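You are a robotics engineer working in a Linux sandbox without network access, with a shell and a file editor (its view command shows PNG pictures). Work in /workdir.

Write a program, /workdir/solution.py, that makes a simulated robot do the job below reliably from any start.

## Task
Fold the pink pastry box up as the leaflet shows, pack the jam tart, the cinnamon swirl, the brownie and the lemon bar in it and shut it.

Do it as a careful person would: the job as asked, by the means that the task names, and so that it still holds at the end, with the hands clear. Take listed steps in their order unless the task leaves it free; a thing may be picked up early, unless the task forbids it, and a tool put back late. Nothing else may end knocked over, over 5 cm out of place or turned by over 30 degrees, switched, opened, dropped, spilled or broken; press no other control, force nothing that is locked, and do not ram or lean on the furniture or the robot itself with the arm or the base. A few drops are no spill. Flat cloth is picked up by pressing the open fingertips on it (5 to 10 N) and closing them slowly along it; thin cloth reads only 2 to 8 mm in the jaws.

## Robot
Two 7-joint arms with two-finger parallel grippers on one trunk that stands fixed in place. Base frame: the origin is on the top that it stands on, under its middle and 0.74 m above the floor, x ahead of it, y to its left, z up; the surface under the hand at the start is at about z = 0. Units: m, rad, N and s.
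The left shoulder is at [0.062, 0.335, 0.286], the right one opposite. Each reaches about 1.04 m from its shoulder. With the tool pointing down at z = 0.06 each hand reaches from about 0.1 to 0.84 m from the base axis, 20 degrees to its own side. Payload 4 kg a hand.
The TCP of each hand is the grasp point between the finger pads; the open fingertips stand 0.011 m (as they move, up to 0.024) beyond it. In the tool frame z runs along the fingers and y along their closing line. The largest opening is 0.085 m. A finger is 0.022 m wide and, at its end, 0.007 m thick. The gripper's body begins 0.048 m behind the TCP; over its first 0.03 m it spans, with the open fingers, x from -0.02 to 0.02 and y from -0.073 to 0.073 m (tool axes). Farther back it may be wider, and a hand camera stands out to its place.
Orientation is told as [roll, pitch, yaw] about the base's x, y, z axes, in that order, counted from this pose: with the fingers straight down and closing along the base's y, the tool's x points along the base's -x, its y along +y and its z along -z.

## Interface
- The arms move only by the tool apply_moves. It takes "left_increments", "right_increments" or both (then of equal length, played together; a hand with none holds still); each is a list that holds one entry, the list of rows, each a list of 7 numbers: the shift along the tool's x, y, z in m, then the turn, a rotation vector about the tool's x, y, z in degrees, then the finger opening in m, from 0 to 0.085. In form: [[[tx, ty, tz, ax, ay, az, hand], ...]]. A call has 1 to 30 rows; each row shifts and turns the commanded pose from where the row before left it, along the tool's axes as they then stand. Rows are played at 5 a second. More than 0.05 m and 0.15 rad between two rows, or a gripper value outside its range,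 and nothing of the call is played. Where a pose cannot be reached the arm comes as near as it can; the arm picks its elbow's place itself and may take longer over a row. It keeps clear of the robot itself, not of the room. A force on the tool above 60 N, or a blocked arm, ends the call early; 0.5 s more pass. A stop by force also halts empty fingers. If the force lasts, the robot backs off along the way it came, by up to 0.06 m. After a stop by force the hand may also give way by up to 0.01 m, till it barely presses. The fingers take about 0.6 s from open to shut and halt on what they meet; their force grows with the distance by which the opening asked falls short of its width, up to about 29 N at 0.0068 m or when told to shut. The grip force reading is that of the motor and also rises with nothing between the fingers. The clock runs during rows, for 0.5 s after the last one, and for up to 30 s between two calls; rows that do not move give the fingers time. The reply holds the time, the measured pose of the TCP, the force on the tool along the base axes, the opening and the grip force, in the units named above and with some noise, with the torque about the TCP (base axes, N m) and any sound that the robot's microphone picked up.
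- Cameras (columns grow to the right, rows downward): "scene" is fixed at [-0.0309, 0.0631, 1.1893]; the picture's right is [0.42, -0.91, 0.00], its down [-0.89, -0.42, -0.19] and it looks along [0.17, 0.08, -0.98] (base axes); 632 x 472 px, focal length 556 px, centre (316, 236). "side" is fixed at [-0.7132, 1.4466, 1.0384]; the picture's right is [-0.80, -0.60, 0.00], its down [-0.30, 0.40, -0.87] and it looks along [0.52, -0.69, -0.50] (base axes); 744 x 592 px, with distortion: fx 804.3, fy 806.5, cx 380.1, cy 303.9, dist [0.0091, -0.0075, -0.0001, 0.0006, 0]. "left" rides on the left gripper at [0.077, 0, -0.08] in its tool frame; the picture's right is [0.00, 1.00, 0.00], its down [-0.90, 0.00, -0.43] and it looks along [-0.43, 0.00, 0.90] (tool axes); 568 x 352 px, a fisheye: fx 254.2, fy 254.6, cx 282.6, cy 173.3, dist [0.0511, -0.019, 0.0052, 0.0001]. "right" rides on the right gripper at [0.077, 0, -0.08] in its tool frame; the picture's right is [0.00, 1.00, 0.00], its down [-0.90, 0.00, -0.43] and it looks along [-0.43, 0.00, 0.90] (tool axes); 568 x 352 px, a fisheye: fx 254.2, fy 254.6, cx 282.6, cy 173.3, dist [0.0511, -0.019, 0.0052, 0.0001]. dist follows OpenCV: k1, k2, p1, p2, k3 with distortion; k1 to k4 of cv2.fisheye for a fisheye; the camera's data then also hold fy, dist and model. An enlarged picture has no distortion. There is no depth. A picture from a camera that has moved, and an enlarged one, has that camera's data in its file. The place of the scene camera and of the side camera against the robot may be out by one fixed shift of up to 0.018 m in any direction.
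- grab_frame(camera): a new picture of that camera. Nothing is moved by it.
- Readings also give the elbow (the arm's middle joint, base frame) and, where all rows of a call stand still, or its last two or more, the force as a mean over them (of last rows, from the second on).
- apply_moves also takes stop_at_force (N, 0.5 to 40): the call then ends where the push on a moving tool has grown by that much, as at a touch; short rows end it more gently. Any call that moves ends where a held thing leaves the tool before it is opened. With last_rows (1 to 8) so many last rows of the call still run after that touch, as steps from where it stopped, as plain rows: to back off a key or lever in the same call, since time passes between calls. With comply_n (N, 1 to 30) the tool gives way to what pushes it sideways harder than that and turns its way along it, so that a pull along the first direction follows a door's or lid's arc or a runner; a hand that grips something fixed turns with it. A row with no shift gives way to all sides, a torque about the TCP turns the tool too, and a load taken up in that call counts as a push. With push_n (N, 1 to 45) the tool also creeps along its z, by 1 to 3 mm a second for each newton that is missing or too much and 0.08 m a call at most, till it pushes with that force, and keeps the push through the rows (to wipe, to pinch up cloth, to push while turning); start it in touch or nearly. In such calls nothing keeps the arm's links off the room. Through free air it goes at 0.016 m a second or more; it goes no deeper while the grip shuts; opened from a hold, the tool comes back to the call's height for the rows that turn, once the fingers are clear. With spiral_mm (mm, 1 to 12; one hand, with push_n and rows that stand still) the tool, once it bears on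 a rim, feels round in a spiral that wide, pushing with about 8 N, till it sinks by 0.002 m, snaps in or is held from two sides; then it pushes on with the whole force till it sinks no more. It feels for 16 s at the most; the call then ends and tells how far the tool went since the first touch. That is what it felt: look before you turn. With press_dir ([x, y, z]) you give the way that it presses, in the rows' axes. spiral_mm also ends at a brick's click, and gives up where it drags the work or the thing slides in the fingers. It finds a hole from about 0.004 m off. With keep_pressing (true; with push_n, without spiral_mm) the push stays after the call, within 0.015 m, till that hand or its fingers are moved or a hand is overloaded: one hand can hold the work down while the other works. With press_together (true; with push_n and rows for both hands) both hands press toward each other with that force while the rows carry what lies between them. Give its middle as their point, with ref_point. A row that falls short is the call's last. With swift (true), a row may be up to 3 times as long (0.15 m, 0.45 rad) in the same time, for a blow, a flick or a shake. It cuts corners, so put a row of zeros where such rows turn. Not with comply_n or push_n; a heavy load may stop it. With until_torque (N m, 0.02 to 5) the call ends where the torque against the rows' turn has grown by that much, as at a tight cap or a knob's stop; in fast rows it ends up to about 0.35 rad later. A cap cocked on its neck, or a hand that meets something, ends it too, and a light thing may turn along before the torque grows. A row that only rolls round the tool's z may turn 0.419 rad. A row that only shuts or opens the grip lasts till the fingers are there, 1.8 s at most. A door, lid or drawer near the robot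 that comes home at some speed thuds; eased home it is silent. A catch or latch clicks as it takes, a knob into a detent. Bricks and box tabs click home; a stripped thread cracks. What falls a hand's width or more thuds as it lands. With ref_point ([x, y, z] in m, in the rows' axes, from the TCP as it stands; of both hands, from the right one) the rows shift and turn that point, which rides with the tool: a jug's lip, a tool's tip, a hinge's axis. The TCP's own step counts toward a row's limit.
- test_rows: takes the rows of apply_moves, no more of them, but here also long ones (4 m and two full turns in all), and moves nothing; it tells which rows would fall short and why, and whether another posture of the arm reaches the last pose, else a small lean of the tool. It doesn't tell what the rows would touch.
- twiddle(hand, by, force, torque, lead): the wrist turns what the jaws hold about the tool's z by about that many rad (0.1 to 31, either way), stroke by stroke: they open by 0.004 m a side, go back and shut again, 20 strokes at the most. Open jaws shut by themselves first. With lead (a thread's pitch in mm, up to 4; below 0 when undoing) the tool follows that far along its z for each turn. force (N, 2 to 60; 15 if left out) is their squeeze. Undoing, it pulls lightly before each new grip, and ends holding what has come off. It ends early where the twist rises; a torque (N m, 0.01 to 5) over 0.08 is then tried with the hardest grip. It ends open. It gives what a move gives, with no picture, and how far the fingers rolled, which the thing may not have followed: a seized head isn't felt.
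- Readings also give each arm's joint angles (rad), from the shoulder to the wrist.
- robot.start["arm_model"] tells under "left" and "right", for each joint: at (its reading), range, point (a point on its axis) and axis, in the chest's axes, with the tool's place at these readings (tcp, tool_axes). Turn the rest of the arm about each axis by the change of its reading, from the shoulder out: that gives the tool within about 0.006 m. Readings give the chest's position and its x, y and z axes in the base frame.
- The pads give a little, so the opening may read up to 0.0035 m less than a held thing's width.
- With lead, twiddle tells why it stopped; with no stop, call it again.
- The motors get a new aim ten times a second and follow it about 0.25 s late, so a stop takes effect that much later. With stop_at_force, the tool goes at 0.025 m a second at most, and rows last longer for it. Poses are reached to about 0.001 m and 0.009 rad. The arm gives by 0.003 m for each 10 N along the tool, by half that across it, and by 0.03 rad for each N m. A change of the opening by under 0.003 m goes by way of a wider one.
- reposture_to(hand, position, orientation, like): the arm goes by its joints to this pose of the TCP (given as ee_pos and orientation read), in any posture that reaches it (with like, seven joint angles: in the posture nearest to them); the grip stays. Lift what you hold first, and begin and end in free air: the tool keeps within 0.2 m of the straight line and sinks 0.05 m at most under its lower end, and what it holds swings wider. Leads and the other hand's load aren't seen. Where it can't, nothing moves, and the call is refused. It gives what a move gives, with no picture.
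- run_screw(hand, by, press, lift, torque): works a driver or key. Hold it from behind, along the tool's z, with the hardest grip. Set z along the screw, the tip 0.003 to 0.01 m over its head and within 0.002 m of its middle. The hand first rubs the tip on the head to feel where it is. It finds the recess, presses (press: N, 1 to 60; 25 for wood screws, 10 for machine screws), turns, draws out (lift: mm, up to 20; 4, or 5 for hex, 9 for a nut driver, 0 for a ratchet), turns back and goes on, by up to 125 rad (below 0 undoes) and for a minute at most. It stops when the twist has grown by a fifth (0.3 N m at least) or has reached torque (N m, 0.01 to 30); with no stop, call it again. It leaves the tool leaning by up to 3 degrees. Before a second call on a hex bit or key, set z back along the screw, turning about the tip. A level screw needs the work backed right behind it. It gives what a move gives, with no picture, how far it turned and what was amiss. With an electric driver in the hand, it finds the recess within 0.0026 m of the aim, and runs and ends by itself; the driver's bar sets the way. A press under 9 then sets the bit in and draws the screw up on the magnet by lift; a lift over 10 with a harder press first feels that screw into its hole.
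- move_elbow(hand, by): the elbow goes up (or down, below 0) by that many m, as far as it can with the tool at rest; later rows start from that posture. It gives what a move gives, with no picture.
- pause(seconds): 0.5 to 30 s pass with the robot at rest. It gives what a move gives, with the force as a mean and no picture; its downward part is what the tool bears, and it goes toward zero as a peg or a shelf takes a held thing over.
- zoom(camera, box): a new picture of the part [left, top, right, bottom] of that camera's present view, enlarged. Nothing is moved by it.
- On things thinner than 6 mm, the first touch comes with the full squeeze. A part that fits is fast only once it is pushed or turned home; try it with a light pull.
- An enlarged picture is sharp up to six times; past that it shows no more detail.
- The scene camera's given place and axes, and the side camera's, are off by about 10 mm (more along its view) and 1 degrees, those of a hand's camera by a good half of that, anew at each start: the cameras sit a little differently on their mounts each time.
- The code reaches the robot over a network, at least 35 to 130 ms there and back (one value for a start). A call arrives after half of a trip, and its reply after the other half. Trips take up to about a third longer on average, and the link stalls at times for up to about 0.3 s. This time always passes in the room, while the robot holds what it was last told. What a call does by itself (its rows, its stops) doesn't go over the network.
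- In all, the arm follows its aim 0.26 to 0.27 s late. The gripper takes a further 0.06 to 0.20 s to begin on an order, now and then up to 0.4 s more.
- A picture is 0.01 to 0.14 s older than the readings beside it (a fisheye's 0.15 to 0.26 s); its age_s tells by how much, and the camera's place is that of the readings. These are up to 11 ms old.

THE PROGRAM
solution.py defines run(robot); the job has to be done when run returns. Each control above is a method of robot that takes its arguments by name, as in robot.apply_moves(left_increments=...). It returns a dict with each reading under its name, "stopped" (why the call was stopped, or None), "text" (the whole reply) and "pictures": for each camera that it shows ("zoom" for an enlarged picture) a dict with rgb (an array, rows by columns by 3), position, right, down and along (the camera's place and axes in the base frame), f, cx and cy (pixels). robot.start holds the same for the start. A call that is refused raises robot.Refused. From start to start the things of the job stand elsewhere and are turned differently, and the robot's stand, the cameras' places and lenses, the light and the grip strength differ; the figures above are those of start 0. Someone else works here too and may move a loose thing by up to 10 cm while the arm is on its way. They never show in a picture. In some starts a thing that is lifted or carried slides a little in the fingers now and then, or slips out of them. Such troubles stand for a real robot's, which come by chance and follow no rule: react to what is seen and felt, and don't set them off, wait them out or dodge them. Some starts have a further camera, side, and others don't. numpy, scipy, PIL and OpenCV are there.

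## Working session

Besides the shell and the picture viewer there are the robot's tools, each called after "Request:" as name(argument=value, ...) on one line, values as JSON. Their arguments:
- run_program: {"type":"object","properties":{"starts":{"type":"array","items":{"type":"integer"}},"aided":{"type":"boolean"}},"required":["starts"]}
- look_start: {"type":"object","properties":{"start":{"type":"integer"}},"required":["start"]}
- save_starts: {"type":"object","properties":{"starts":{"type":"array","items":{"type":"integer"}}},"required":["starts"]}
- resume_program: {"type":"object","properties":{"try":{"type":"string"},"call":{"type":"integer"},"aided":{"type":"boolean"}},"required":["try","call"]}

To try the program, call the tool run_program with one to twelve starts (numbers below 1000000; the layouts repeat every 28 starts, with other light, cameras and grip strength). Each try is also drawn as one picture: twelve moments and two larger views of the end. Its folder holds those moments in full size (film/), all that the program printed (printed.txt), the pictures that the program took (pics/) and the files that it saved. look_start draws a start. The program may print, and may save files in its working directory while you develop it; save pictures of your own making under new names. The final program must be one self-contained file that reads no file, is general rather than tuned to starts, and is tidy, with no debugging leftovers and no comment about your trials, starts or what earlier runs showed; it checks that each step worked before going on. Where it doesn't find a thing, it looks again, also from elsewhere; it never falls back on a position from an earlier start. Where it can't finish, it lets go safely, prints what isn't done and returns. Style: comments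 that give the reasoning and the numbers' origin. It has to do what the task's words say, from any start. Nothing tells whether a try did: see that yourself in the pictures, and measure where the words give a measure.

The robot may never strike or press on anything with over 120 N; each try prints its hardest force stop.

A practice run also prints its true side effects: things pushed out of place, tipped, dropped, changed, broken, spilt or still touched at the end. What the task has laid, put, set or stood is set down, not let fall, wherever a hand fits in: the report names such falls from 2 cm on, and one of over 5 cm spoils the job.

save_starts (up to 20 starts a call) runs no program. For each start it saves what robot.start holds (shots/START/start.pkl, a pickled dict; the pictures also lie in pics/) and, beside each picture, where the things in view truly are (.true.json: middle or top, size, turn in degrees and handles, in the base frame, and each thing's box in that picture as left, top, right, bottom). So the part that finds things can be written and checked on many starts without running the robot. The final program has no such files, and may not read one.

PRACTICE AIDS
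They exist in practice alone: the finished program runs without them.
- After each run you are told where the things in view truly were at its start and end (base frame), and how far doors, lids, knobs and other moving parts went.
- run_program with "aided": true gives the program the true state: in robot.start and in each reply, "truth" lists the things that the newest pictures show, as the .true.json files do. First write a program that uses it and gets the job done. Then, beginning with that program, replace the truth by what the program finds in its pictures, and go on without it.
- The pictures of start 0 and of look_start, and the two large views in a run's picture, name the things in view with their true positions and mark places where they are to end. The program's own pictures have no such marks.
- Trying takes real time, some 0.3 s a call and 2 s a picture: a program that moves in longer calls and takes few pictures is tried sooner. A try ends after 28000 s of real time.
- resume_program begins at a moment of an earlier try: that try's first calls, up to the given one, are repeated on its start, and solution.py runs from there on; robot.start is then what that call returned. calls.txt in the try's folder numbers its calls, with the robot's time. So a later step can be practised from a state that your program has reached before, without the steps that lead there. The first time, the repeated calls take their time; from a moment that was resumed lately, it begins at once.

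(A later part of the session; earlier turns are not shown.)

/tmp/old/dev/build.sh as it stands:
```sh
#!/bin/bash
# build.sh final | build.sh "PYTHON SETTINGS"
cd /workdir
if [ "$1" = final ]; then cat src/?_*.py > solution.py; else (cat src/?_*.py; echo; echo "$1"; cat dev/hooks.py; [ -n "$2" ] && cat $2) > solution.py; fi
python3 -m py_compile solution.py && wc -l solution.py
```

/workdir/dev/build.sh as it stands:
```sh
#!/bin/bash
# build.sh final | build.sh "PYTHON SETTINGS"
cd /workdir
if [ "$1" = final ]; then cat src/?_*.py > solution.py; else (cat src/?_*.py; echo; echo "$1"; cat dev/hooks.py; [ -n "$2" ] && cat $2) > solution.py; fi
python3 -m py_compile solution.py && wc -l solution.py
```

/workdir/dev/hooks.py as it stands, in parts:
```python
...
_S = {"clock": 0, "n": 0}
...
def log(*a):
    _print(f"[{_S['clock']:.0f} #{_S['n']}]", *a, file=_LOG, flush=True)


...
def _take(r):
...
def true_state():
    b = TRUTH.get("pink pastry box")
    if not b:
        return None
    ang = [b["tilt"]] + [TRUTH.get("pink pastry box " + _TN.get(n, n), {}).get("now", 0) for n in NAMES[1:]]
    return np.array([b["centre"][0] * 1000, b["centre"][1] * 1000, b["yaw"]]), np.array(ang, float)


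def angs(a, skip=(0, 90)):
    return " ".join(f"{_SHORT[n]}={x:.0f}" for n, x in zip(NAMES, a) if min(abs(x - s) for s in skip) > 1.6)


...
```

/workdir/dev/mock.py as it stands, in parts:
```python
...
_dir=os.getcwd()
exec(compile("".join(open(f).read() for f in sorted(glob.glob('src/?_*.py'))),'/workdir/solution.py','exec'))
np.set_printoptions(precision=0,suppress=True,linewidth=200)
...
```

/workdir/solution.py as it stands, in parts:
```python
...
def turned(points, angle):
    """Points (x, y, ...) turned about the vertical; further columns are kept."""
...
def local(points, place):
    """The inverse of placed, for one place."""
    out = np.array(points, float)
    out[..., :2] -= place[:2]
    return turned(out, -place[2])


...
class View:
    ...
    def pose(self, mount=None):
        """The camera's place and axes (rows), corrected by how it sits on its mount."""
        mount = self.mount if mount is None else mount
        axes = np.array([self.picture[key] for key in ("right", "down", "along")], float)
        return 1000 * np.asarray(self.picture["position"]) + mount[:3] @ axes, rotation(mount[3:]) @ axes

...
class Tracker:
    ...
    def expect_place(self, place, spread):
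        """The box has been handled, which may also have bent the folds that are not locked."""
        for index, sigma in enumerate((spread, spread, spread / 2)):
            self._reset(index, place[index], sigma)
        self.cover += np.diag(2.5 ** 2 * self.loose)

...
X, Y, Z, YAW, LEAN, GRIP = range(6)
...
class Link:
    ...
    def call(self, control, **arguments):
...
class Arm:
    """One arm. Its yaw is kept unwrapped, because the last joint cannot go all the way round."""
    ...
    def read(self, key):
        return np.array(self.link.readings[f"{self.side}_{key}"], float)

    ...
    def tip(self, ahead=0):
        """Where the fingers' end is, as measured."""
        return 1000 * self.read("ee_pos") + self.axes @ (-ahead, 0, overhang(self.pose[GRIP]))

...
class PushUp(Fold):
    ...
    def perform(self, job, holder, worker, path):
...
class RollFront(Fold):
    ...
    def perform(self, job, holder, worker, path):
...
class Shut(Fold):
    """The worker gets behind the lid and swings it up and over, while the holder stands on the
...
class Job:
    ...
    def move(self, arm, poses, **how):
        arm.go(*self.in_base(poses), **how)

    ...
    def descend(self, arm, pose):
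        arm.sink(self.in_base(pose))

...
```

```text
truly, at the end (base frame, m): pink pastry box middle [0.267, -0.167, 0.001], turned -127.0 degrees; jam tart middle [0.268, -0.209, 0.011], turned -168.0 degrees; pink pastry box inside top [0.268, -0.168, 0.002], turned -127.0 degrees; cinnamon swirl middle [0.307, -0.168, 0.011], turned 108.0 degrees; brownie middle [0.281, -0.126, 0.011], turned 38.0 degrees; lemon bar middle [0.246, -0.169, 0.011], turned 38.0 degrees; pink pastry box wall top middle [0.215, -0.128, 0.055], turned to 91.1 degrees (shut 90.0, open 0.0); pink pastry box front wall middle [0.213, -0.126, 0.028], turned to 89.5 degrees (shut 90.0, open 0.0); pink pastry box lid flap middle [0.22, -0.132, 0.03], turned to 86.9 degrees (shut 90.0, open 0.0); pink pastry box inner wall middle [0.217, -0.13, 0.028], turned to 88.1 degrees (shut 90.0, open 0.0); pink pastry box lid middle [0.271, -0.17, 0.054], turned to 93.0 degrees (shut 90.0, open 0.0); pink pastry box left front ear middle [0.246, -0.086, 0.028], turned to 89.6 degrees (shut 90.0, open 0.0); pink pastry box right front ear middle [0.184, -0.169, 0.028], turned to 89.6 degrees (shut 90.0, open 0.0); pink pastry box right lid wing middle [0.222, -0.23, 0.033], turned to 89.6 degrees (shut 90.0, open 0.0); pink pastry box right back ear middle [0.287, -0.248, 0.028], turned to 89.6 degrees (shut 90.0, open 0.0); pink pastry box back wall middle [0.321, -0.208, 0.028], turned to 87.8 degrees (shut 90.0, open 0.0)
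truly, parts that move: pink pastry box left back ear turns from 90 (shut) to 0 (open) degrees: 0 at the start, -10.4 to 153.1 on the way, 89.6 at the end; pink pastry box left lid wing turns from 90 (shut) to 0 (open) degrees: 0 at the start, 0 to 149.9 on the way, 88.6 at the end; pink pastry box left side turns from 90 (shut) to 0 (open) degrees: -0 at the start, -0 to 142.9 on the way, 89.5 at the end; pink pastry box back wall turns from 90 (shut) to 0 (open) degrees: -0 at the start, -0.1 to 90.5 on the way, 87.8 at the end; pink pastry box lid turns from 90 (shut) to 0 (open) degrees: 0 at the start, -0.6 to 93 on the way, 93 at the end; pink pastry box left front ear turns from 90 (shut) to 0 (open) degrees: -0 at the start, -10.4 to 145.2 on the way, 89.6 at the end; pink pastry box lid flap turns from 90 (shut) to 0 (open) degrees: 0 at the start, -2.7 to 118.8 on the way, 86.9 at the end; pink pastry box front wall turns from 90 (shut) to 0 (open) degrees: -0 at the start, -0.1 to 90.5 on the way, 89.5 at the end
While trying to fold in the front ears: the left arm fell short.
The box is folded, packed and shut.

start 253: the program ran to its end; ended at 1294 s after 562 calls; force stops 0; side effects: none; picture: runs/065_start253/film.png
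truly, at the start (base frame, m): pink pastry box middle [0.118, -0.16, 0.001], turned 34.0 degrees; jam tart middle [0.264, -0.563, 0.017], turned 172.0 degrees; pink pastry box inside top [0.117, -0.159, 0.002], turned 34.0 degrees; cinnamon swirl middle [0.18, -0.555, 0.017], turned -148.0 degrees; brownie middle [0.248, -0.656, 0.017], turned 180.0 degrees; lemon bar middle [0.166, -0.646, 0.017], turned 92.0 degrees; pastry box leaflet middle [0.506, 0.181, 0.133], turned -87.0 degrees; pink pastry box right side middle [0.208, -0.1, 0.001], turned to -0.0 degrees (shut 90.0, open 0.0); pink pastry box right front ear middle [0.26, -0.179, 0.001], turned to -0.0 degrees (shut 90.0, open 0.0); pink pastry box right back ear middle [0.156, -0.023, 0.001], turned to 0.0 degrees (shut 90.0, open 0.0); serving slate middle [0.216, -0.604, 0.004], turned 172.0 degrees; pink pastry box right lid wing middle [0.096, 0.051, 0.001], turned to 0.0 degrees (shut 90.0, open 0.0); pink pastry box front wall middle [0.17, -0.239, 0.001], turned to -0.0 degrees (shut 90.0, open 0.0); pink pastry box wall top middle [0.186, -0.263, 0.001], turned to -0.0 degrees (shut 90.0, open 0.0); pink pastry box back wall middle [0.066, -0.082, 0.001], turned to -0.0 degrees (shut 90.0, open 0.0); pink pastry box inner wall middle [0.202, -0.287, 0.001], turned to -0.0 degrees (shut 90.0, open 0.0)
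truly, at the end (base frame, m): pink pastry box middle [0.196, -0.135, 0.001], turned -90.0 degrees; jam tart middle [0.221, -0.166, 0.011], turned 105.0 degrees; pink pastry box inside top [0.197, -0.135, 0.002], turned -90.0 degrees; cinnamon swirl middle [0.229, -0.109, 0.011], turned 122.0 degrees; brownie middle [0.185, -0.089, 0.011], turned 76.0 degrees; lemon bar middle [0.181, -0.15, 0.011], turned -105.0 degrees; pink pastry box wall top middle [0.13, -0.134, 0.055], turned to 90.7 degrees (shut 90.0, open 0.0); pink pastry box front wall middle [0.128, -0.134, 0.028], turned to 89.5 degrees (shut 90.0, open 0.0); pink pastry box lid middle [0.201, -0.135, 0.053], turned to 93.6 degrees (shut 90.0, open 0.0); pink pastry box inner wall middle [0.133, -0.134, 0.028], turned to 88.6 degrees (shut 90.0, open 0.0); pink pastry box lid flap middle [0.137, -0.134, 0.029], turned to 86.3 degrees (shut 90.0, open 0.0); pink pastry box right front ear middle [0.13, -0.186, 0.028], turned to 89.6 degrees (shut 90.0, open 0.0); pink pastry box right back ear middle [0.26, -0.187, 0.028], turned to 89.5 degrees (shut 90.0, open 0.0); pink pastry box right lid wing middle [0.198, -0.212, 0.033], turned to 89.1 degrees (shut 90.0, open 0.0); pink pastry box back wall middle [0.264, -0.135, 0.028], turned to 87.8 degrees (shut 90.0, open 0.0); pink pastry box right side middle [0.195, -0.216, 0.028], turned to 89.7 degrees (shut 90.0, open 0.0)
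truly, parts that move: pink pastry box right side turns from 90 (shut) to 0 (open) degrees: -0 at the start, -0 to 145.3 on the way, 89.7 at the end; pink pastry box right front ear turns from 90 (shut) to 0 (open) degrees: -0 at the start, -16.8 to 144.8 on the way, 89.6 at the end; pink pastry box right back ear turns from 90 (shut) to 0 (open) degrees: 0 at the start, -16.8 to 148.4 on the way, 89.5 at the end; pink pastry box right lid wing turns from 90 (shut) to 0 (open) degrees: 0 at the start, 0 to 150.8 on the way, 89.1 at the end; pink pastry box front wall turns from 90 (shut) to 0 (open) degrees: -0 at the start, -0.1 to 90.8 on the way, 89.5 at the end; pink pastry box wall top turns from 90 (shut) to 0 (open) degrees: -0 at the start, -0 to 102.7 on the way, 90.7 at the end; pink pastry box back wall turns from 90 (shut) to 0 (open) degrees: -0 at the start, -0.1 to 90.5 on the way, 87.8 at the end; pink pastry box inner wall turns from 90 (shut) to 0 (open) degrees: -0 at the start, -0 to 101.3 on the way, 88.6 at the end
The box is folded, packed and shut.

start 273: the program ran to its end; ended at 1242 s after 562 calls; force stops 0; side effects: none; picture: runs/065_start273/film.png
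truly, at the start (base frame, m): pink pastry box middle [0.393, -0.261, 0.001], turned 87.0 degrees; jam tart middle [0.191, -0.505, 0.017], turned -149.0 degrees; pink pastry box inside top [0.392, -0.261, 0.002], turned 87.0 degrees; cinnamon swirl middle [0.12, -0.551, 0.017], turned -109.0 degrees; brownie middle [0.237, -0.587, 0.017], turned -141.0 degrees; lemon bar middle [0.166, -0.631, 0.017], turned 131.0 degrees; serving slate middle [0.179, -0.568, 0.004], turned -149.0 degrees; pink pastry box right front ear middle [0.493, -0.159, 0.001], turned to -0.0 degrees (shut 90.0, open 0.0); pink pastry box right side middle [0.4, -0.153, 0.001], turned to -0.0 degrees (shut 90.0, open 0.0); pink pastry box right back ear middle [0.306, -0.148, 0.001], turned to 0.0 degrees (shut 90.0, open 0.0); pink pastry box front wall middle [0.487, -0.266, 0.001], turned to -0.0 degrees (shut 90.0, open 0.0); pink pastry box wall top middle [0.517, -0.268, 0.001], turned to -0.0 degrees (shut 90.0, open 0.0); pink pastry box inner wall middle [0.545, -0.27, 0.001], turned to -0.0 degrees (shut 90.0, open 0.0); pastry box leaflet middle [0.425, 0.236, 0.133], turned -73.0 degrees; pink pastry box back wall middle [0.299, -0.255, 0.001], turned to -0.0 degrees (shut 90.0, open 0.0); pink pastry box right lid wing middle [0.211, -0.152, 0.001], turned to 0.0 degrees (shut 90.0, open 0.0)
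truly, at the end (base frame, m): pink pastry box middle [0.252, -0.133, 0.001], turned -123.0 degrees; jam tart middle [0.256, -0.174, 0.011], turned 47.0 degrees; pink pastry box inside top [0.253, -0.133, 0.002], turned -123.0 degrees; cinnamon swirl middle [0.297, -0.132, 0.011], turned 128.0 degrees; brownie middle [0.264, -0.089, 0.011], turned 41.0 degrees; lemon bar middle [0.229, -0.137, 0.011], turned -139.0 degrees; pink pastry box wall top middle [0.198, -0.097, 0.055], turned to 89.3 degrees (shut 90.0, open 0.0); pink pastry box lid flap middle [0.203, -0.1, 0.032], turned to 87.4 degrees (shut 90.0, open 0.0); pink pastry box lid middle [0.257, -0.136, 0.055], turned to 92.4 degrees (shut 90.0, open 0.0); pink pastry box front wall middle [0.196, -0.096, 0.028], turned to 89.5 degrees (shut 90.0, open 0.0); pink pastry box inner wall middle [0.2, -0.098, 0.028], turned to 89.9 degrees (shut 90.0, open 0.0); pink pastry box left front ear middle [0.226, -0.054, 0.028], turned to 89.6 degrees (shut 90.0, open 0.0); pink pastry box right front ear middle [0.169, -0.14, 0.028], turned to 89.6 degrees (shut 90.0, open 0.0); pink pastry box right lid wing middle [0.211, -0.199, 0.034], turned to 88.4 degrees (shut 90.0, open 0.0); pink pastry box right back ear middle [0.277, -0.212, 0.028], turned to 89.5 degrees (shut 90.0, open 0.0); pink pastry box back wall middle [0.309, -0.17, 0.028], turned to 87.8 degrees (shut 90.0, open 0.0)
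truly, parts that move: pink pastry box right front ear turns from 90 (shut) to 0 (open) degrees: -0 at the start, -7.7 to 144.6 on the way, 89.6 at the end; pink pastry box right side turns from 90 (shut) to 0 (open) degrees: -0 at the start, -0 to 141.5 on the way, 89.9 at the end; pink pastry box right back ear turns from 90 (shut) to 0 (open) degrees: 0 at the start, -7.7 to 151.5 on the way, 89.5 at the end; pink pastry box front wall turns from 90 (shut) to 0 (open) degrees: -0 at the start, -0 to 91.8 on the way, 89.5 at the end; pink pastry box wall top turns from 90 (shut) to 0 (open) degrees: -0 at the start, -0 to 102.3 on the way, 89.3 at the end; pink pastry box inner wall turns from 90 (shut) to 0 (open) degrees: -0 at the start, -0 to 106.4 on the way, 89.9 at the end; pink pastry box back wall turns from 90 (shut) to 0 (open) degrees: -0 at the start, -0.2 to 90.5 on the way, 87.8 at the end; pink pastry box right lid wing turns from 90 (shut) to 0 (open) degrees: 0 at the start, 0 to 150.5 on the way, 88.4 at the end
While trying to pack the pastries: the lemon bar is not where it was.
While trying to pack the pastries: the jam tart is not between the fingers.
The box is folded, packed and shut.

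start 275: the program ran to its end; ended at 1252 s after 564 calls; force stops 0; side effects: none; picture: runs/065_start275/film.png
truly, at the start (base frame, m): pink pastry box middle [0.216, 0.207, 0.001], turned -114.0 degrees; jam tart middle [0.26, -0.117, 0.017], turned 136.0 degrees; pink pastry box inside top [0.217, 0.207, 0.002], turned -114.0 degrees; cinnamon swirl middle [0.197, -0.061, 0.017], turned 176.0 degrees; brownie middle [0.193, -0.182, 0.017], turned 144.0 degrees; lemon bar middle [0.132, -0.126, 0.017], turned 56.0 degrees; pink pastry box lid middle [0.385, 0.133, 0.001], turned to 0.0 degrees (shut 90.0, open 0.0); pink pastry box left lid wing middle [0.427, 0.222, 0.001], turned to 0.0 degrees (shut 90.0, open 0.0); pink pastry box lid flap middle [0.464, 0.098, 0.001], turned to 0.0 degrees (shut 90.0, open 0.0); pink pastry box back wall middle [0.302, 0.169, 0.001], turned to -0.0 degrees (shut 90.0, open 0.0); pink pastry box left back ear middle [0.345, 0.268, 0.001], turned to 0.0 degrees (shut 90.0, open 0.0); pink pastry box right lid wing middle [0.349, 0.042, 0.001], turned to 0.0 degrees (shut 90.0, open 0.0); pink pastry box right back ear middle [0.258, 0.071, 0.001], turned to 0.0 degrees (shut 90.0, open 0.0); pink pastry box left side middle [0.259, 0.306, 0.001], turned to -0.0 degrees (shut 90.0, open 0.0); serving slate middle [0.196, -0.122, 0.004], turned 136.0 degrees; pink pastry box right side middle [0.172, 0.108, 0.001], turned to -0.0 degrees (shut 90.0, open 0.0)
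truly, at the end (base frame, m): pink pastry box middle [0.435, -0.039, 0.001], turned 2.0 degrees; jam tart middle [0.467, -0.012, 0.011], turned -179.0 degrees; pink pastry box inside top [0.435, -0.038, 0.002], turned 2.0 degrees; cinnamon swirl middle [0.407, -0.004, 0.011], turned -82.0 degrees; brownie middle [0.393, -0.053, 0.011], turned 168.0 degrees; lemon bar middle [0.449, -0.055, 0.011], turned -12.0 degrees; pink pastry box wall top middle [0.438, -0.104, 0.055], turned to 90.0 degrees (shut 90.0, open 0.0); pink pastry box lid flap middle [0.438, -0.098, 0.033], turned to 87.9 degrees (shut 90.0, open 0.0); pink pastry box front wall middle [0.438, -0.106, 0.028], turned to 89.5 degrees (shut 90.0, open 0.0); pink pastry box inner wall middle [0.438, -0.101, 0.028], turned to 89.3 degrees (shut 90.0, open 0.0); pink pastry box left front ear middle [0.386, -0.106, 0.028], turned to 89.6 degrees (shut 90.0, open 0.0); pink pastry box right front ear middle [0.49, -0.102, 0.028], turned to 89.6 degrees (shut 90.0, open 0.0); pink pastry box lid middle [0.435, -0.034, 0.055], turned to 91.9 degrees (shut 90.0, open 0.0); pink pastry box left lid wing middle [0.357, -0.04, 0.035], turned to 88.1 degrees (shut 90.0, open 0.0); pink pastry box left side middle [0.354, -0.043, 0.028], turned to 89.4 degrees (shut 90.0, open 0.0); pink pastry box left back ear middle [0.38, 0.023, 0.028], turned to 89.5 degrees (shut 90.0, open 0.0)
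truly, parts that move: pink pastry box lid turns from 90 (shut) to 0 (open) degrees: 0 at the start, -0.6 to 92.4 on the way, 91.9 at the end; pink pastry box left lid wing turns from 90 (shut) to 0 (open) degrees: 0 at the start, 0 to 148.4 on the way, 88.1 at the end; pink pastry box lid flap turns from 90 (shut) to 0 (open) degrees: 0 at the start, -1.8 to 119.6 on the way, 87.9 at the end; pink pastry box back wall turns from 90 (shut) to 0 (open) degrees: -0 at the start, -0.3 to 90.5 on the way, 87.7 at the end; pink pastry box left back ear turns from 90 (shut) to 0 (open) degrees: 0 at the start, -14.9 to 152.5 on the way, 89.5 at the end; pink pastry box right lid wing turns from 90 (shut) to 0 (open) degrees: 0 at the start, 0 to 151.2 on the way, 89 at the end; pink pastry box right back ear turns from 90 (shut) to 0 (open) degrees: 0 at the start, -13.2 to 150.3 on the way, 89.5 at the end; pink pastry box left side turns from 90 (shut) to 0 (open) degrees: -0 at the start, -0 to 145.1 on the way, 89.4 at the end
The box is folded, packed and shut.

start 252: the program ran to its end; ended at 1333 s after 606 calls; force stops 0; side effects: none; picture: runs/065_start252/film.png
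truly, at the start (base frame, m): pink pastry box middle [0.113, 0.145, 0.001], turned -83.0 degrees; jam tart middle [0.214, -0.149, 0.017], turned -94.0 degrees; pink pastry box inside top [0.114, 0.145, 0.002], turned -83.0 degrees; cinnamon swirl middle [0.212, -0.233, 0.017], turned -54.0 degrees; brownie middle [0.308, -0.158, 0.017], turned -86.0 degrees; lemon bar middle [0.303, -0.241, 0.017], turned -174.0 degrees; pink pastry box right lid wing middle [0.312, 0.07, 0.001], turned to 0.0 degrees (shut 90.0, open 0.0); pink pastry box right back ear middle [0.219, 0.049, 0.001], turned to 0.0 degrees (shut 90.0, open 0.0); pink pastry box lid flap middle [0.382, 0.177, 0.001], turned to -0.0 degrees (shut 90.0, open 0.0); pink pastry box lid middle [0.297, 0.167, 0.001], turned to -0.0 degrees (shut 90.0, open 0.0); pink pastry box back wall middle [0.207, 0.156, 0.001], turned to -0.0 degrees (shut 90.0, open 0.0); serving slate middle [0.259, -0.195, 0.004], turned -94.0 degrees; pink pastry box right side middle [0.126, 0.038, 0.001], turned to -0.0 degrees (shut 90.0, open 0.0); pink pastry box left lid wing middle [0.288, 0.265, 0.001], turned to 0.0 degrees (shut 90.0, open 0.0); pink pastry box left back ear middle [0.193, 0.263, 0.001], turned to 0.0 degrees (shut 90.0, open 0.0); pink pastry box right front ear middle [0.033, 0.027, 0.001], turned to -0.0 degrees (shut 90.0, open 0.0)
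truly, at the end (base frame, m): pink pastry box middle [0.259, 0.076, 0.001], turned -53.0 degrees; jam tart middle [0.303, 0.067, 0.011], turned 75.0 degrees; cinnamon swirl middle [0.269, 0.114, 0.011], turned -107.0 degrees; brownie middle [0.224, 0.104, 0.011], turned 112.0 degrees; lemon bar middle [0.254, 0.055, 0.011], turned -68.0 degrees; pink pastry box wall top middle [0.207, 0.037, 0.055], turned to 90.8 degrees (shut 90.0, open 0.0); pink pastry box front wall middle [0.205, 0.035, 0.028], turned to 89.5 degrees (shut 90.0, open 0.0); pink pastry box lid flap middle [0.212, 0.04, 0.03], turned to 86.6 degrees (shut 90.0, open 0.0); pink pastry box inner wall middle [0.209, 0.038, 0.028], turned to 88.5 degrees (shut 90.0, open 0.0); pink pastry box left front ear middle [0.176, 0.078, 0.028], turned to 89.6 degrees (shut 90.0, open 0.0); pink pastry box right front ear middle [0.238, -0.005, 0.028], turned to 89.6 degrees (shut 90.0, open 0.0); pink pastry box lid middle [0.263, 0.079, 0.054], turned to 93.3 degrees (shut 90.0, open 0.0); pink pastry box left lid wing middle [0.214, 0.139, 0.033], turned to 89.7 degrees (shut 90.0, open 0.0); pink pastry box right lid wing middle [0.308, 0.015, 0.033], turned to 88.1 degrees (shut 90.0, open 0.0); pink pastry box left side middle [0.21, 0.141, 0.028], turned to 89.5 degrees (shut 90.0, open 0.0); pink pastry box right side middle [0.308, 0.011, 0.028], turned to 89.7 degrees (shut 90.0, open 0.0)
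truly, parts that move: pink pastry box right lid wing turns from 90 (shut) to 0 (open) degrees: 0 at the start, 0 to 150.5 on the way, 88.1 at the end; pink pastry box right back ear turns from 90 (shut) to 0 (open) degrees: 0 at the start, -12.2 to 150.1 on the way, 89.5 at the end; pink pastry box lid flap turns from 90 (shut) to 0 (open) degrees: -0 at the start, -1.8 to 112.2 on the way, 86.6 at the end; pink pastry box lid turns from 90 (shut) to 0 (open) degrees: -0 at the start, -0.6 to 93.3 on the way, 93.3 at the end; pink pastry box back wall turns from 90 (shut) to 0 (open) degrees: -0 at the start, -0.1 to 90.5 on the way, 87.8 at the end; pink pastry box right side turns from 90 (shut) to 0 (open) degrees: -0 at the start, -0 to 143.8 on the way, 89.7 at the end; pink pastry box left lid wing turns from 90 (shut) to 0 (open) degrees: 0 at the start, 0 to 152.3 on the way, 89.7 at the end; pink pastry box left back ear turns from 90 (shut) to 0 (open) degrees: 0 at the start, -18.7 to 155.1 on the way, 89.5 at the end
While trying to pack the pastries: the pastry has slipped out of the left hand.
The box is folded, packed and shut.

start 256: the program ran to its end; ended at 1823 s after 786 calls; force stops 0; side effects: none; picture: runs/065_start256/film.png
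truly, at the start (base frame, m): pink pastry box middle [0.197, 0.054, 0.001], turned -91.0 degrees; jam tart middle [0.215, -0.234, 0.017], turned -68.0 degrees; pink pastry box inside top [0.198, 0.054, 0.002], turned -91.0 degrees; cinnamon swirl middle [0.25, -0.31, 0.017], turned -28.0 degrees; brownie middle [0.302, -0.2, 0.017], turned -60.0 degrees; lemon bar middle [0.336, -0.276, 0.017], turned -148.0 degrees; pink pastry box lid flap middle [0.468, 0.05, 0.001], turned to 0.0 degrees (shut 90.0, open 0.0); pink pastry box right lid wing middle [0.384, -0.047, 0.001], turned to 0.0 degrees (shut 90.0, open 0.0); pink pastry box lid middle [0.382, 0.051, 0.001], turned to 0.0 degrees (shut 90.0, open 0.0); pink pastry box left lid wing middle [0.386, 0.149, 0.001], turned to 0.0 degrees (shut 90.0, open 0.0); pink pastry box right back ear middle [0.289, -0.055, 0.001], turned to 0.0 degrees (shut 90.0, open 0.0); pink pastry box back wall middle [0.291, 0.053, 0.001], turned to -0.0 degrees (shut 90.0, open 0.0); pink pastry box left back ear middle [0.292, 0.16, 0.001], turned to 0.0 degrees (shut 90.0, open 0.0)
truly, at the end (base frame, m): pink pastry box middle [0.491, 0.064, 0.001], turned -176.0 degrees; jam tart middle [0.459, 0.023, 0.011], turned 60.0 degrees; pink pastry box inside top [0.491, 0.063, 0.002], turned -176.0 degrees; cinnamon swirl middle [0.518, 0.027, 0.011], turned -23.0 degrees; brownie middle [0.538, 0.068, 0.011], turned -14.0 degrees; lemon bar middle [0.474, 0.064, 0.011], turned 173.0 degrees; pink pastry box lid flap middle [0.502, -0.093, 0.164], turned to 70.8 degrees (shut 90.0, open 0.0); pink pastry box wall top middle [0.486, 0.129, 0.055], turned to 87.9 degrees (shut 90.0, open 0.0); pink pastry box right lid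 wing middle [0.422, -0.065, 0.105], turned to 88.4 degrees (shut 90.0, open 0.0); pink pastry box inner wall middle [0.486, 0.126, 0.029], turned to 91.3 degrees (shut 90.0, open 0.0); pink pastry box left lid wing middle [0.582, -0.053, 0.105], turned to 76.5 degrees (shut 90.0, open 0.0); pink pastry box front wall middle [0.486, 0.131, 0.028], turned to 89.5 degrees (shut 90.0, open 0.0); pink pastry box right front ear middle [0.434, 0.125, 0.028], turned to 89.6 degrees (shut 90.0, open 0.0); pink pastry box left front ear middle [0.538, 0.133, 0.028], turned to 89.6 degrees (shut 90.0, open 0.0); pink pastry box lid middle [0.501, -0.075, 0.092], turned to 17.1 degrees (shut 90.0, open 0.0); pink pastry box right side middle [0.41, 0.058, 0.028], turned to 89.9 degrees (shut 90.0, open 0.0)
truly, parts that move: pink pastry box lid flap turns from 90 (shut) to 0 (open) degrees: 0 at the start, -2.2 to 121.7 on the way, 70.8 at the end; pink pastry box right lid wing turns from 90 (shut) to 0 (open) degrees: 0 at the start, 0 to 150.1 on the way, 88.4 at the end; pink pastry box lid turns from 90 (shut) to 0 (open) degrees: 0 at the start, -0.7 to 36.3 on the way, 17.1 at the end; pink pastry box left lid wing turns from 90 (shut) to 0 (open) degrees: 0 at the start, 0 to 148.2 on the way, 76.5 at the end; pink pastry box right back ear turns from 90 (shut) to 0 (open) degrees: 0 at the start, -16.5 to 151.9 on the way, 89.6 at the end; pink pastry box back wall turns from 90 (shut) to 0 (open) degrees: -0 at the start, -0.2 to 90.5 on the way, 42.1 at the end; pink pastry box left back ear turns from 90 (shut) to 0 (open) degrees: 0 at the start, -12.2 to 153.8 on the way, 89.7 at the end; pink pastry box left side turns from 90 (shut) to 0 (open) degrees: -0 at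 the start, -0 to 143.8 on the way, 89.1 at the end
While trying to shut the lid: the lid stands at only 19 degrees.
While trying to shut the lid: the lid stands at only 18 degrees.
While trying to shut the lid: the lid stands at only 17 degrees.
While trying to shut the lid: the lid stands at only 19 degrees.
While trying to shut the lid: the lid stands at only 16 degrees.
While trying to shut the lid: the lid stands at only 16 degrees.
Not done: shut the lid.

start 270: the program ran to its end; ended at 1184 s after 542 calls; force stops 0; side effects: none; picture: runs/065_start270/film.png
truly, at the start (base frame, m): pink pastry box middle [0.267, 0.128, 0.001], turned -64.0 degrees; jam tart middle [0.178, -0.095, 0.017], turned -167.0 degrees; pink pastry box inside top [0.268, 0.128, 0.002], turned -64.0 degrees; cinnamon swirl middle [0.097, -0.118, 0.017], turned -127.0 degrees; brownie middle [0.197, -0.187, 0.017], turned -159.0 degrees; lemon bar middle [0.117, -0.207, 0.017], turned 113.0 degrees; pink pastry box right lid wing middle [0.479, 0.122, 0.001], turned to 0.0 degrees (shut 90.0, open 0.0); pink pastry box right back ear middle [0.399, 0.072, 0.001], turned to 0.0 degrees (shut 90.0, open 0.0); pink pastry box lid middle [0.433, 0.209, 0.001], turned to 0.0 degrees (shut 90.0, open 0.0); pink pastry box right side middle [0.315, 0.031, 0.001], turned to -0.0 degrees (shut 90.0, open 0.0); pink pastry box lid flap middle [0.511, 0.247, 0.001], turned to 0.0 degrees (shut 90.0, open 0.0); pink pastry box back wall middle [0.352, 0.169, 0.001], turned to -0.0 degrees (shut 90.0, open 0.0)
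truly, at the end (base frame, m): pink pastry box middle [0.255, 0.062, 0.001], turned -55.0 degrees; jam tart middle [0.298, 0.047, 0.011], turned 0.0 degrees; pink pastry box inside top [0.256, 0.062, 0.002], turned -55.0 degrees; cinnamon swirl middle [0.27, 0.1, 0.011], turned -90.0 degrees; brownie middle [0.221, 0.089, 0.011], turned -71.0 degrees; pink pastry box wall top middle [0.202, 0.025, 0.055], turned to 87.7 degrees (shut 90.0, open 0.0); pink pastry box front wall middle [0.2, 0.023, 0.028], turned to 89.5 degrees (shut 90.0, open 0.0); pink pastry box inner wall middle [0.204, 0.026, 0.029], turned to 91.5 degrees (shut 90.0, open 0.0); pink pastry box lid flap middle [0.207, 0.028, 0.027], turned to 85.4 degrees (shut 90.0, open 0.0); pink pastry box left front ear middle [0.173, 0.067, 0.028], turned to 89.6 degrees (shut 90.0, open 0.0); pink pastry box right front ear middle [0.231, -0.018, 0.028], turned to 89.6 degrees (shut 90.0, open 0.0); pink pastry box lid middle [0.26, 0.065, 0.052], turned to 94.5 degrees (shut 90.0, open 0.0); pink pastry box left lid wing middle [0.214, 0.127, 0.032], turned to 90.0 degrees (shut 90.0, open 0.0); pink pastry box right lid wing middle [0.302, -0.001, 0.032], turned to 89.5 degrees (shut 90.0, open 0.0); pink pastry box left side middle [0.21, 0.128, 0.028], turned to 90.1 degrees (shut 90.0, open 0.0); pink pastry box right side middle [0.302, -0.005, 0.028], turned to 89.7 degrees (shut 90.0, open 0.0)
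truly, parts that move: pink pastry box right lid wing turns from 90 (shut) to 0 (open) degrees: 0 at the start, 0 to 151.7 on the way, 89.5 at the end; pink pastry box right back ear turns from 90 (shut) to 0 (open) degrees: 0 at the start, -18.4 to 153.2 on the way, 89.7 at the end; pink pastry box lid turns from 90 (shut) to 0 (open) degrees: 0 at the start, -0.7 to 94.5 on the way, 94.5 at the end; pink pastry box right side turns from 90 (shut) to 0 (open) degrees: -0 at the start, -0 to 145.8 on the way, 89.7 at the end; pink pastry box lid flap turns from 90 (shut) to 0 (open) degrees: 0 at the start, -2.5 to 114.9 on the way, 85.4 at the end; pink pastry box back wall turns from 90 (shut) to 0 (open) degrees: -0 at the start, -0.1 to 90.5 on the way, 87.9 at the end; pink pastry box front wall turns from 90 (shut) to 0 (open) degrees: -0 at the start, -0.1 to 90.8 on the way, 89.5 at the end; pink pastry box wall top turns from 90 (shut) to 0 (open) degrees: -0 at the start, -0 to 101.5 on the way, 87.7 at the end
While trying to pack the pastries: the cinnamon swirl is not between the fingers.
The box is folded, packed and shut.
```

View /workdir/runs/065_start256/film.png

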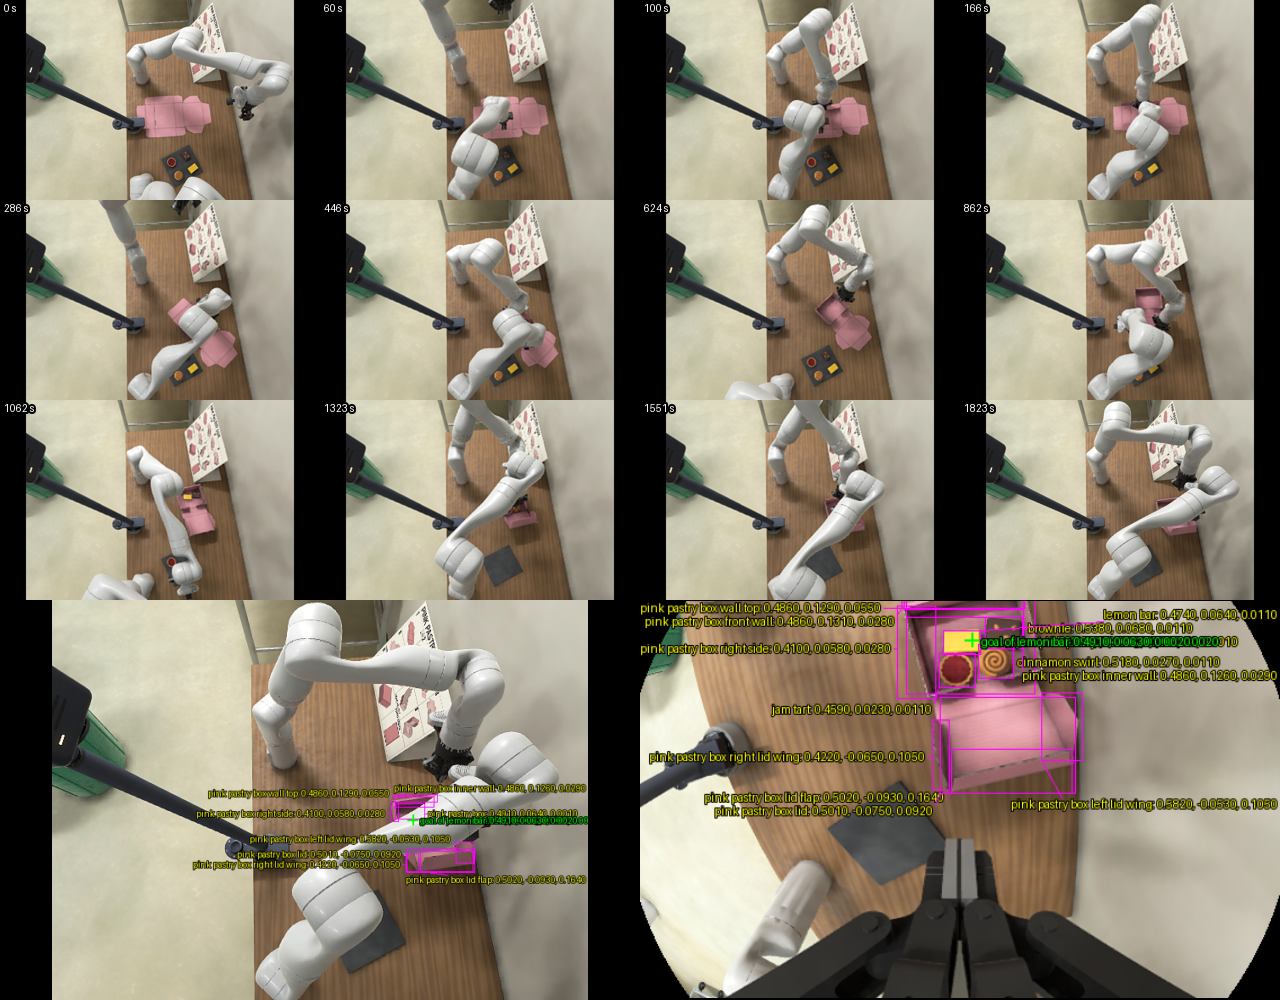

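```bash
cd /workdir; sed -n 336,385p src/f_folds.py; ls runs/065_start256/pics | tail -70 | grep png | tr '\n' ' '; echo; ls runs/065_start261/pics | tail -100 | grep png | tr '\n' ' '; sed -n '560,600p' runs/065_start256/calls.txt | cut -c1-250
```

```text
        return front_edge((0, v, z), 90, 12)

    @staticmethod
    def on_lid(angle, radius):
        spot = (67, WALL + 1.5) + radius * heading(90 + angle) + CARD / 2 * heading(angle)
        return front_edge((0, *spot), -90, 14)

    def perform(self, job, holder, worker, path):
        job.descend(worker, path[0])
        job.move(worker, path[1:2], step=5)
        job.move(worker, self.rise[2:], step=8, guard=16)
        job.move(worker, [self.on_lid(a, 90) for a in (15, 30, 38)], step=4, guard=16)
        job.move(holder, [self.at_front(-64, 62), self.at_front(-105, 66)], settle=True)
        job.move(worker, [self.on_lid(*spot) for spot in ((45, 90), (52, 85), (58, 70), (62, 50))], step=4)
        job.move(holder, [self.at_front(*spot) for spot in ((-85, 66), (-75, 62), (-65, 59), (-57, 58))], step=3)
        job.move(worker, [self.on_lid(a, 50) for a in range(66, 83, 4)], step=2)
        job.move(holder, [self.at_front(-75, 62), self.at_front(-105, 80)])
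        job.move(worker, [self.on_lid(86, 60)], step=3)
        worker.play(worker.line([job.in_base(self.on_lid(95, 60))], 2), stop_at_force=8)
        job.link.wait(4)


def leaflet_steps():
    """The leaflet's steps 2 to 8, each a set of folds that may be done in any order."""
    def side(sign, name):
        result = {f"{name} side": 87, f"{name} front ear": -4, f"{name} back ear": -4}
        return PushUp(holds_at((-58 * sign, 0), (-42 * sign, 0)), (81 * sign, 0), 90 - 90 * sign, 54, result, 78)

    def wing(sign, name):
        holds = holds_at((-55 * sign, 190), (-42 * sign, 190))
        return PushUp(holds, (77.6 * sign, 200), 90 - 90 * sign, 45.4, {f"{name} wing": 90}, 83)

    hands = ((1, "right"), (-1, "left"))
    # The flap is first bent just enough to serve as a handle. Later it is left short of square,
    # since its spring is what holds the lid shut.
    handle = PushUp(holds_at((0, 160)), (0, 248), 90, 46, {"flap": 45}, 30, dwell=3)
    flap = PushUp(holds_at((0, 140)), (0, 248), 90, 46, {"flap": 68}, 61)
    return [("put up the sides", [side(*hand) for hand in hands]),
            ("fold in the front ears", [FoldEar(sign, -1) for sign, _ in hands]),
            ("raise the front wall", [RaiseFront()]),
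            ("lock the inner wall", [RollFront()]),
            ("fold in the back ears", [FoldEar(sign, 1) for sign, _ in hands]),
            ("get hold of the lid", [handle]),
            ("raise the back wall", [RaiseBack(holds_at((0, 0), (-25, 0), (25, 0)), 90, 0, 38)]),
            ("fold the lid's wings", [wing(*hand) for hand in hands]),
            ("fold the lid's flap", [flap])]
661_left.png 665_right.png 666_left.png 687_right.png 690_right.png 696_left.png 698_left.png 703_right.png 711_right.png 715_right.png 716_left.png 720_right.png 721_left.png 740_right.png 744_right.png 750_left.png 753_left.png 755_left.png 762_left.png 765_right.png 766_left.png 770_right.png 771_left.png 791_right.png 795_right.png 801_left.png 804_left.png 806_left.png 814_left.png 817_right.png 818_left.png 822_right.png 823_left.png 842_right.png 845_right.png 
572_left.png 580_left.png 582_left.png 589_left.png 598_left.png 601_left.png 612_left.png 614_left.png 616_left.png 629_left.png 631_left.png 635_right.png 643_right.png 653_right.png 658_left.png 668_left.png 670_left.png 672_left.png 674_left.png 676_left.png 678_left.png 680_left.png 685_left.png 687_left.png 689_left.png 691_left.png 693_left.png 695_left.png 697_left.png 701_left.png 703_left.png 706_left.png 708_left.png 710_left.png 712_left.png 714_left.png 718_left.png 720_left.png 722_left.png 725_left.png 727_left.png 729_left.png 731_left.png 735_left.png 737_left.png 739_left.png 741_left.png 743_left.png 745_left.png 748_left.png 560 1247.1 s apply_moves
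561 1250.9 s apply_moves
562 1251.0 s grab_frame
563 1251.1 s grab_frame
564 1253.1 s apply_moves
565 1254.5 s apply_moves
566 1256.3 s apply_moves
567 1256.4 s grab_frame
568 1256.5 s grab_frame
569 1256.8 s test_rows
570 1258.4 s apply_moves
571 1261.8 s apply_moves
572 1263.4 s apply_moves
573 1272.7 s apply_moves
574 1275.5 s apply_moves
575 1278.3 s apply_moves
576 1279.7 s apply_moves
577 1283.7 s apply_moves
578 1288.2 s apply_moves
579 1290.8 s apply_moves
580 1291.8 s apply_moves
581 1293.2 s apply_moves
582 1295.0 s apply_moves
583 1299.6 s pause
584 1301.0 s apply_moves
585 1302.5 s apply_moves
586 1306.5 s apply_moves
587 1306.5 s grab_frame
588 1313.5 s apply_moves
589 1316.6 s reposture_to
590 1316.7 s grab_frame
591 1322.9 s apply_moves
592 1324.3 s apply_moves
593 1327.7 s apply_moves
594 1331.6 s reposture_to
595 1333.4 s apply_moves
596 1333.5 s grab_frame
597 1337.0 s apply_moves
598 1339.1 s reposture_to
599 1339.2 s grab_frame
600 1344.2 s apply_moves
```

```bash
cd /workdir; ls runs/065_start256/pics | grep png | tail -60 | head -30| tr '\n' ' '; grep -c grab_frame runs/065_start256/calls.txt; grep grab_frame runs/065_start256/calls.txt | cat -n | sed -n '100,125p'; ls runs/065_start256/pics | grep png | cat -n | sed -n '100,130p' | tr '\n' ' '; cat dev/mont.py
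```

```text
527_left.png 535_left.png 544_left.png 546_left.png 553_left.png 559_left.png 562_right.png 563_left.png 567_right.png 568_left.png 589_right.png 592_right.png 600_left.png 602_left.png 607_right.png 614_right.png 619_right.png 620_left.png 624_right.png 625_left.png 644_right.png 647_right.png 654_left.png 657_left.png 660_right.png 661_left.png 665_right.png 666_left.png 687_right.png 690_right.png 150
   100	514 1116.5 s grab_frame
   101	534 1167.2 s grab_frame
   102	537 1178.1 s grab_frame
   103	544 1197.6 s grab_frame
   104	546 1201.5 s grab_frame
   105	551 1227.0 s grab_frame
   106	558 1240.5 s grab_frame
   107	562 1251.0 s grab_frame
   108	563 1251.1 s grab_frame
   109	567 1256.4 s grab_frame
   110	568 1256.5 s grab_frame
   111	587 1306.5 s grab_frame
   112	590 1316.7 s grab_frame
   113	596 1333.5 s grab_frame
   114	599 1339.2 s grab_frame
   115	602 1347.6 s grab_frame
   116	603 1347.7 s grab_frame
   117	607 1352.7 s grab_frame
   118	608 1352.9 s grab_frame
   119	628 1405.1 s grab_frame
   120	631 1417.6 s grab_frame
   121	637 1434.6 s grab_frame
   122	639 1438.6 s grab_frame
   123	644 1461.5 s grab_frame
   124	651 1476.3 s grab_frame
   125	655 1486.9 s grab_frame
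   100	559_left.png    101	562_right.png    102	563_left.png    103	567_right.png    104	568_left.png    105	589_right.png    106	592_right.png    107	600_left.png    108	602_left.png    109	607_right.png    110	614_right.png    111	619_right.png    112	620_left.png    113	624_right.png    114	625_left.png    115	644_right.png    116	647_right.png    117	654_left.png    118	657_left.png    119	660_right.png    120	661_left.png    121	665_right.png    122	666_left.png    123	687_right.png    124	690_right.png    125	696_left.png    126	698_left.png    127	703_right.png    128	711_right.png    129	715_right.png    130	716_left.png import sys,cv2,numpy as np,glob,os
# usage: mont.py cols width files...
cols=int(sys.argv[1]);w=int(sys.argv[2]);fs=sys.argv[3:]
ims=[]
for f in fs:
    im=cv2.imread(f);im=cv2.resize(im,(w,int(im.shape[0]*w/im.shape[1])),interpolation=cv2.INTER_AREA)
    cv2.putText(im,os.path.basename(f)[:-4],(3,16),0,0.55,(0,255,255),2);ims.append(im)
h=max(i.shape[0] for i in ims);rows=(len(ims)+cols-1)//cols
W=np.zeros((rows*h,cols*w,3),'u1')
for i,im in enumerate(ims): W[i//cols*h:i//cols*h+im.shape[0],i%cols*w:i%cols*w+w]=im
cv2.imwrite('/tmp/v.png',W)
```

```bash
cd /workdir/runs/065_start256/pics; python3 /workdir/dev/mont.py 2 568 546_left.png 559_left.png 567_right.png 568_left.png 589_right.png 592_right.png
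```

```text
(no output)
```

View /tmp/v.png

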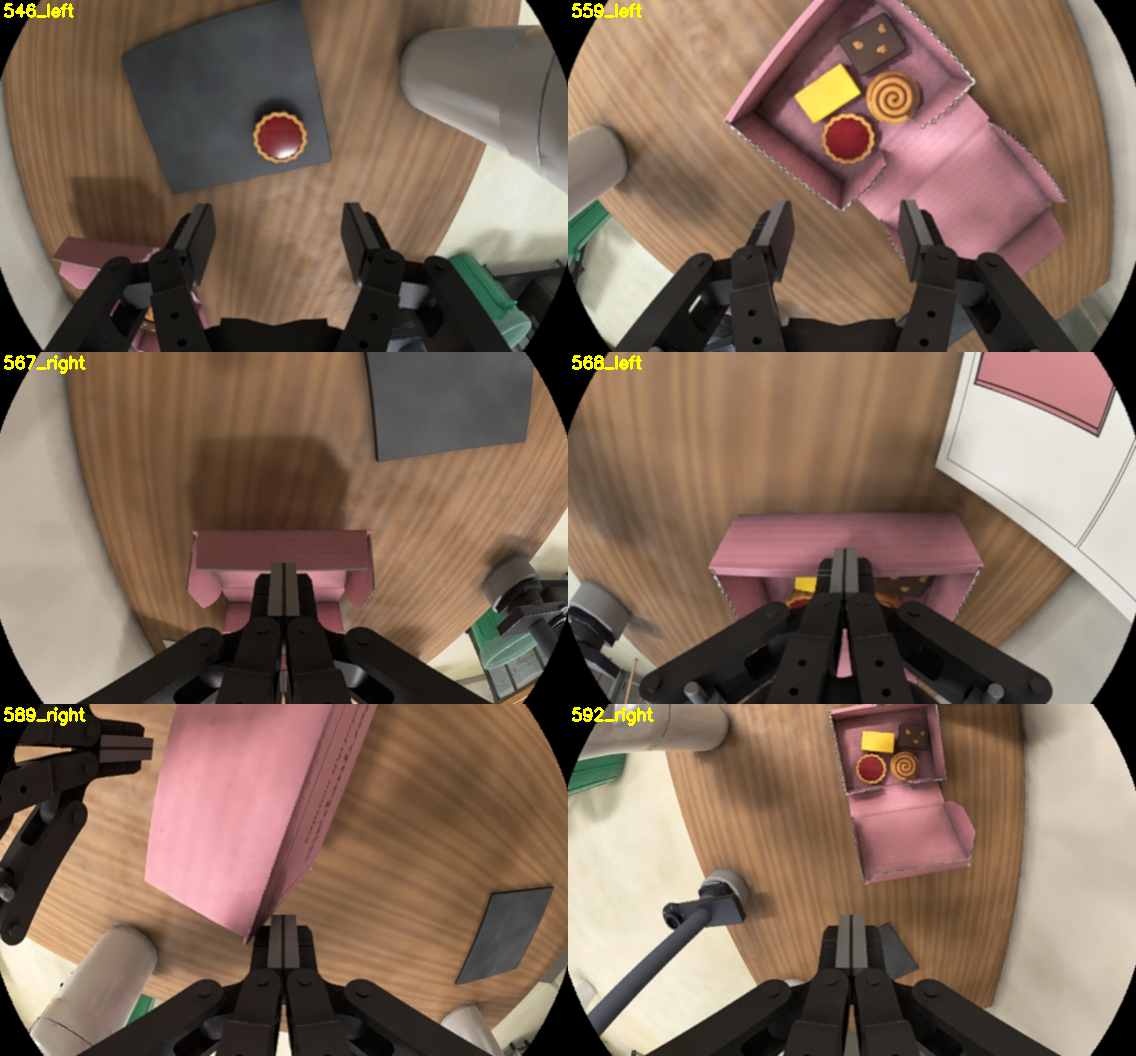

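```bash
cd /workdir; cat > dev/x_shut.py <<'EOF'


def run(robot):
    st = robot.start
    st.setdefault("pictures", {})
    for s in ("left", "right"):
        st["pictures"].setdefault(s, {"rgb": np.full((4, 4, 3), 100)})
    _take(st)
    job = Job(robot)
    _S["job"] = job
    for c in ("scene", "left", "right"):
        job.link.call("grab_frame", camera=c)
    t = true_state()
    worker, holder = sorted(job.arms, key=lambda a: -local(a.pose[:3], t[0])[1])
    fold = Shut()
    path = fold.paths[0]
    yaw = worker.pose[YAW] - path[0][YAW]
    place = np.append(worker.pose[:2] - turned(path[0][:2], yaw), yaw)
    log("estimate", place, "true", t[0], angs(t[1]), "err", turned((place - t[0])[:2], -t[0][2]))
    job.box.expect_place(place, 1)
    play = Arm.play

    def chunked(self, path, push=None, **o):
        for i in range(0, len(path), 6):
            if not play(self, path[i:i + 6], push, **o):
                return False
            job.link.call("grab_frame", camera="scene")
            job.link.call("grab_frame", camera=worker.side)
            t = true_state()
            log(self.side, t[0], angs(t[1]), "tip", local(self.tip(11), t[0]), "F", turned(worker.read("force"), -t[0][2]), turned(holder.read("force"), -t[0][2]))
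        return True
    Arm.play = chunked
    try:
        fold.perform(job, holder, worker, path)
    except Exception:
        log(_tb.format_exc())
EOF
dev/build.sh "TRIES=6" dev/x_shut.py; sed -i 's/^        job.descend(worker, path\[0\])\n        job.move(worker, path\[1:2\]/X/' solution.py; python3 - <<'EOF'
s=open('/workdir/solution.py').read()
s=s.replace("        job.descend(worker, path[0])\n        job.move(worker, path[1:2], step=5)","        job.move(worker, path[1:2], step=5)")
open('/workdir/solution.py','w').write(s)
EOF
```

```text
2434 solution.py
```

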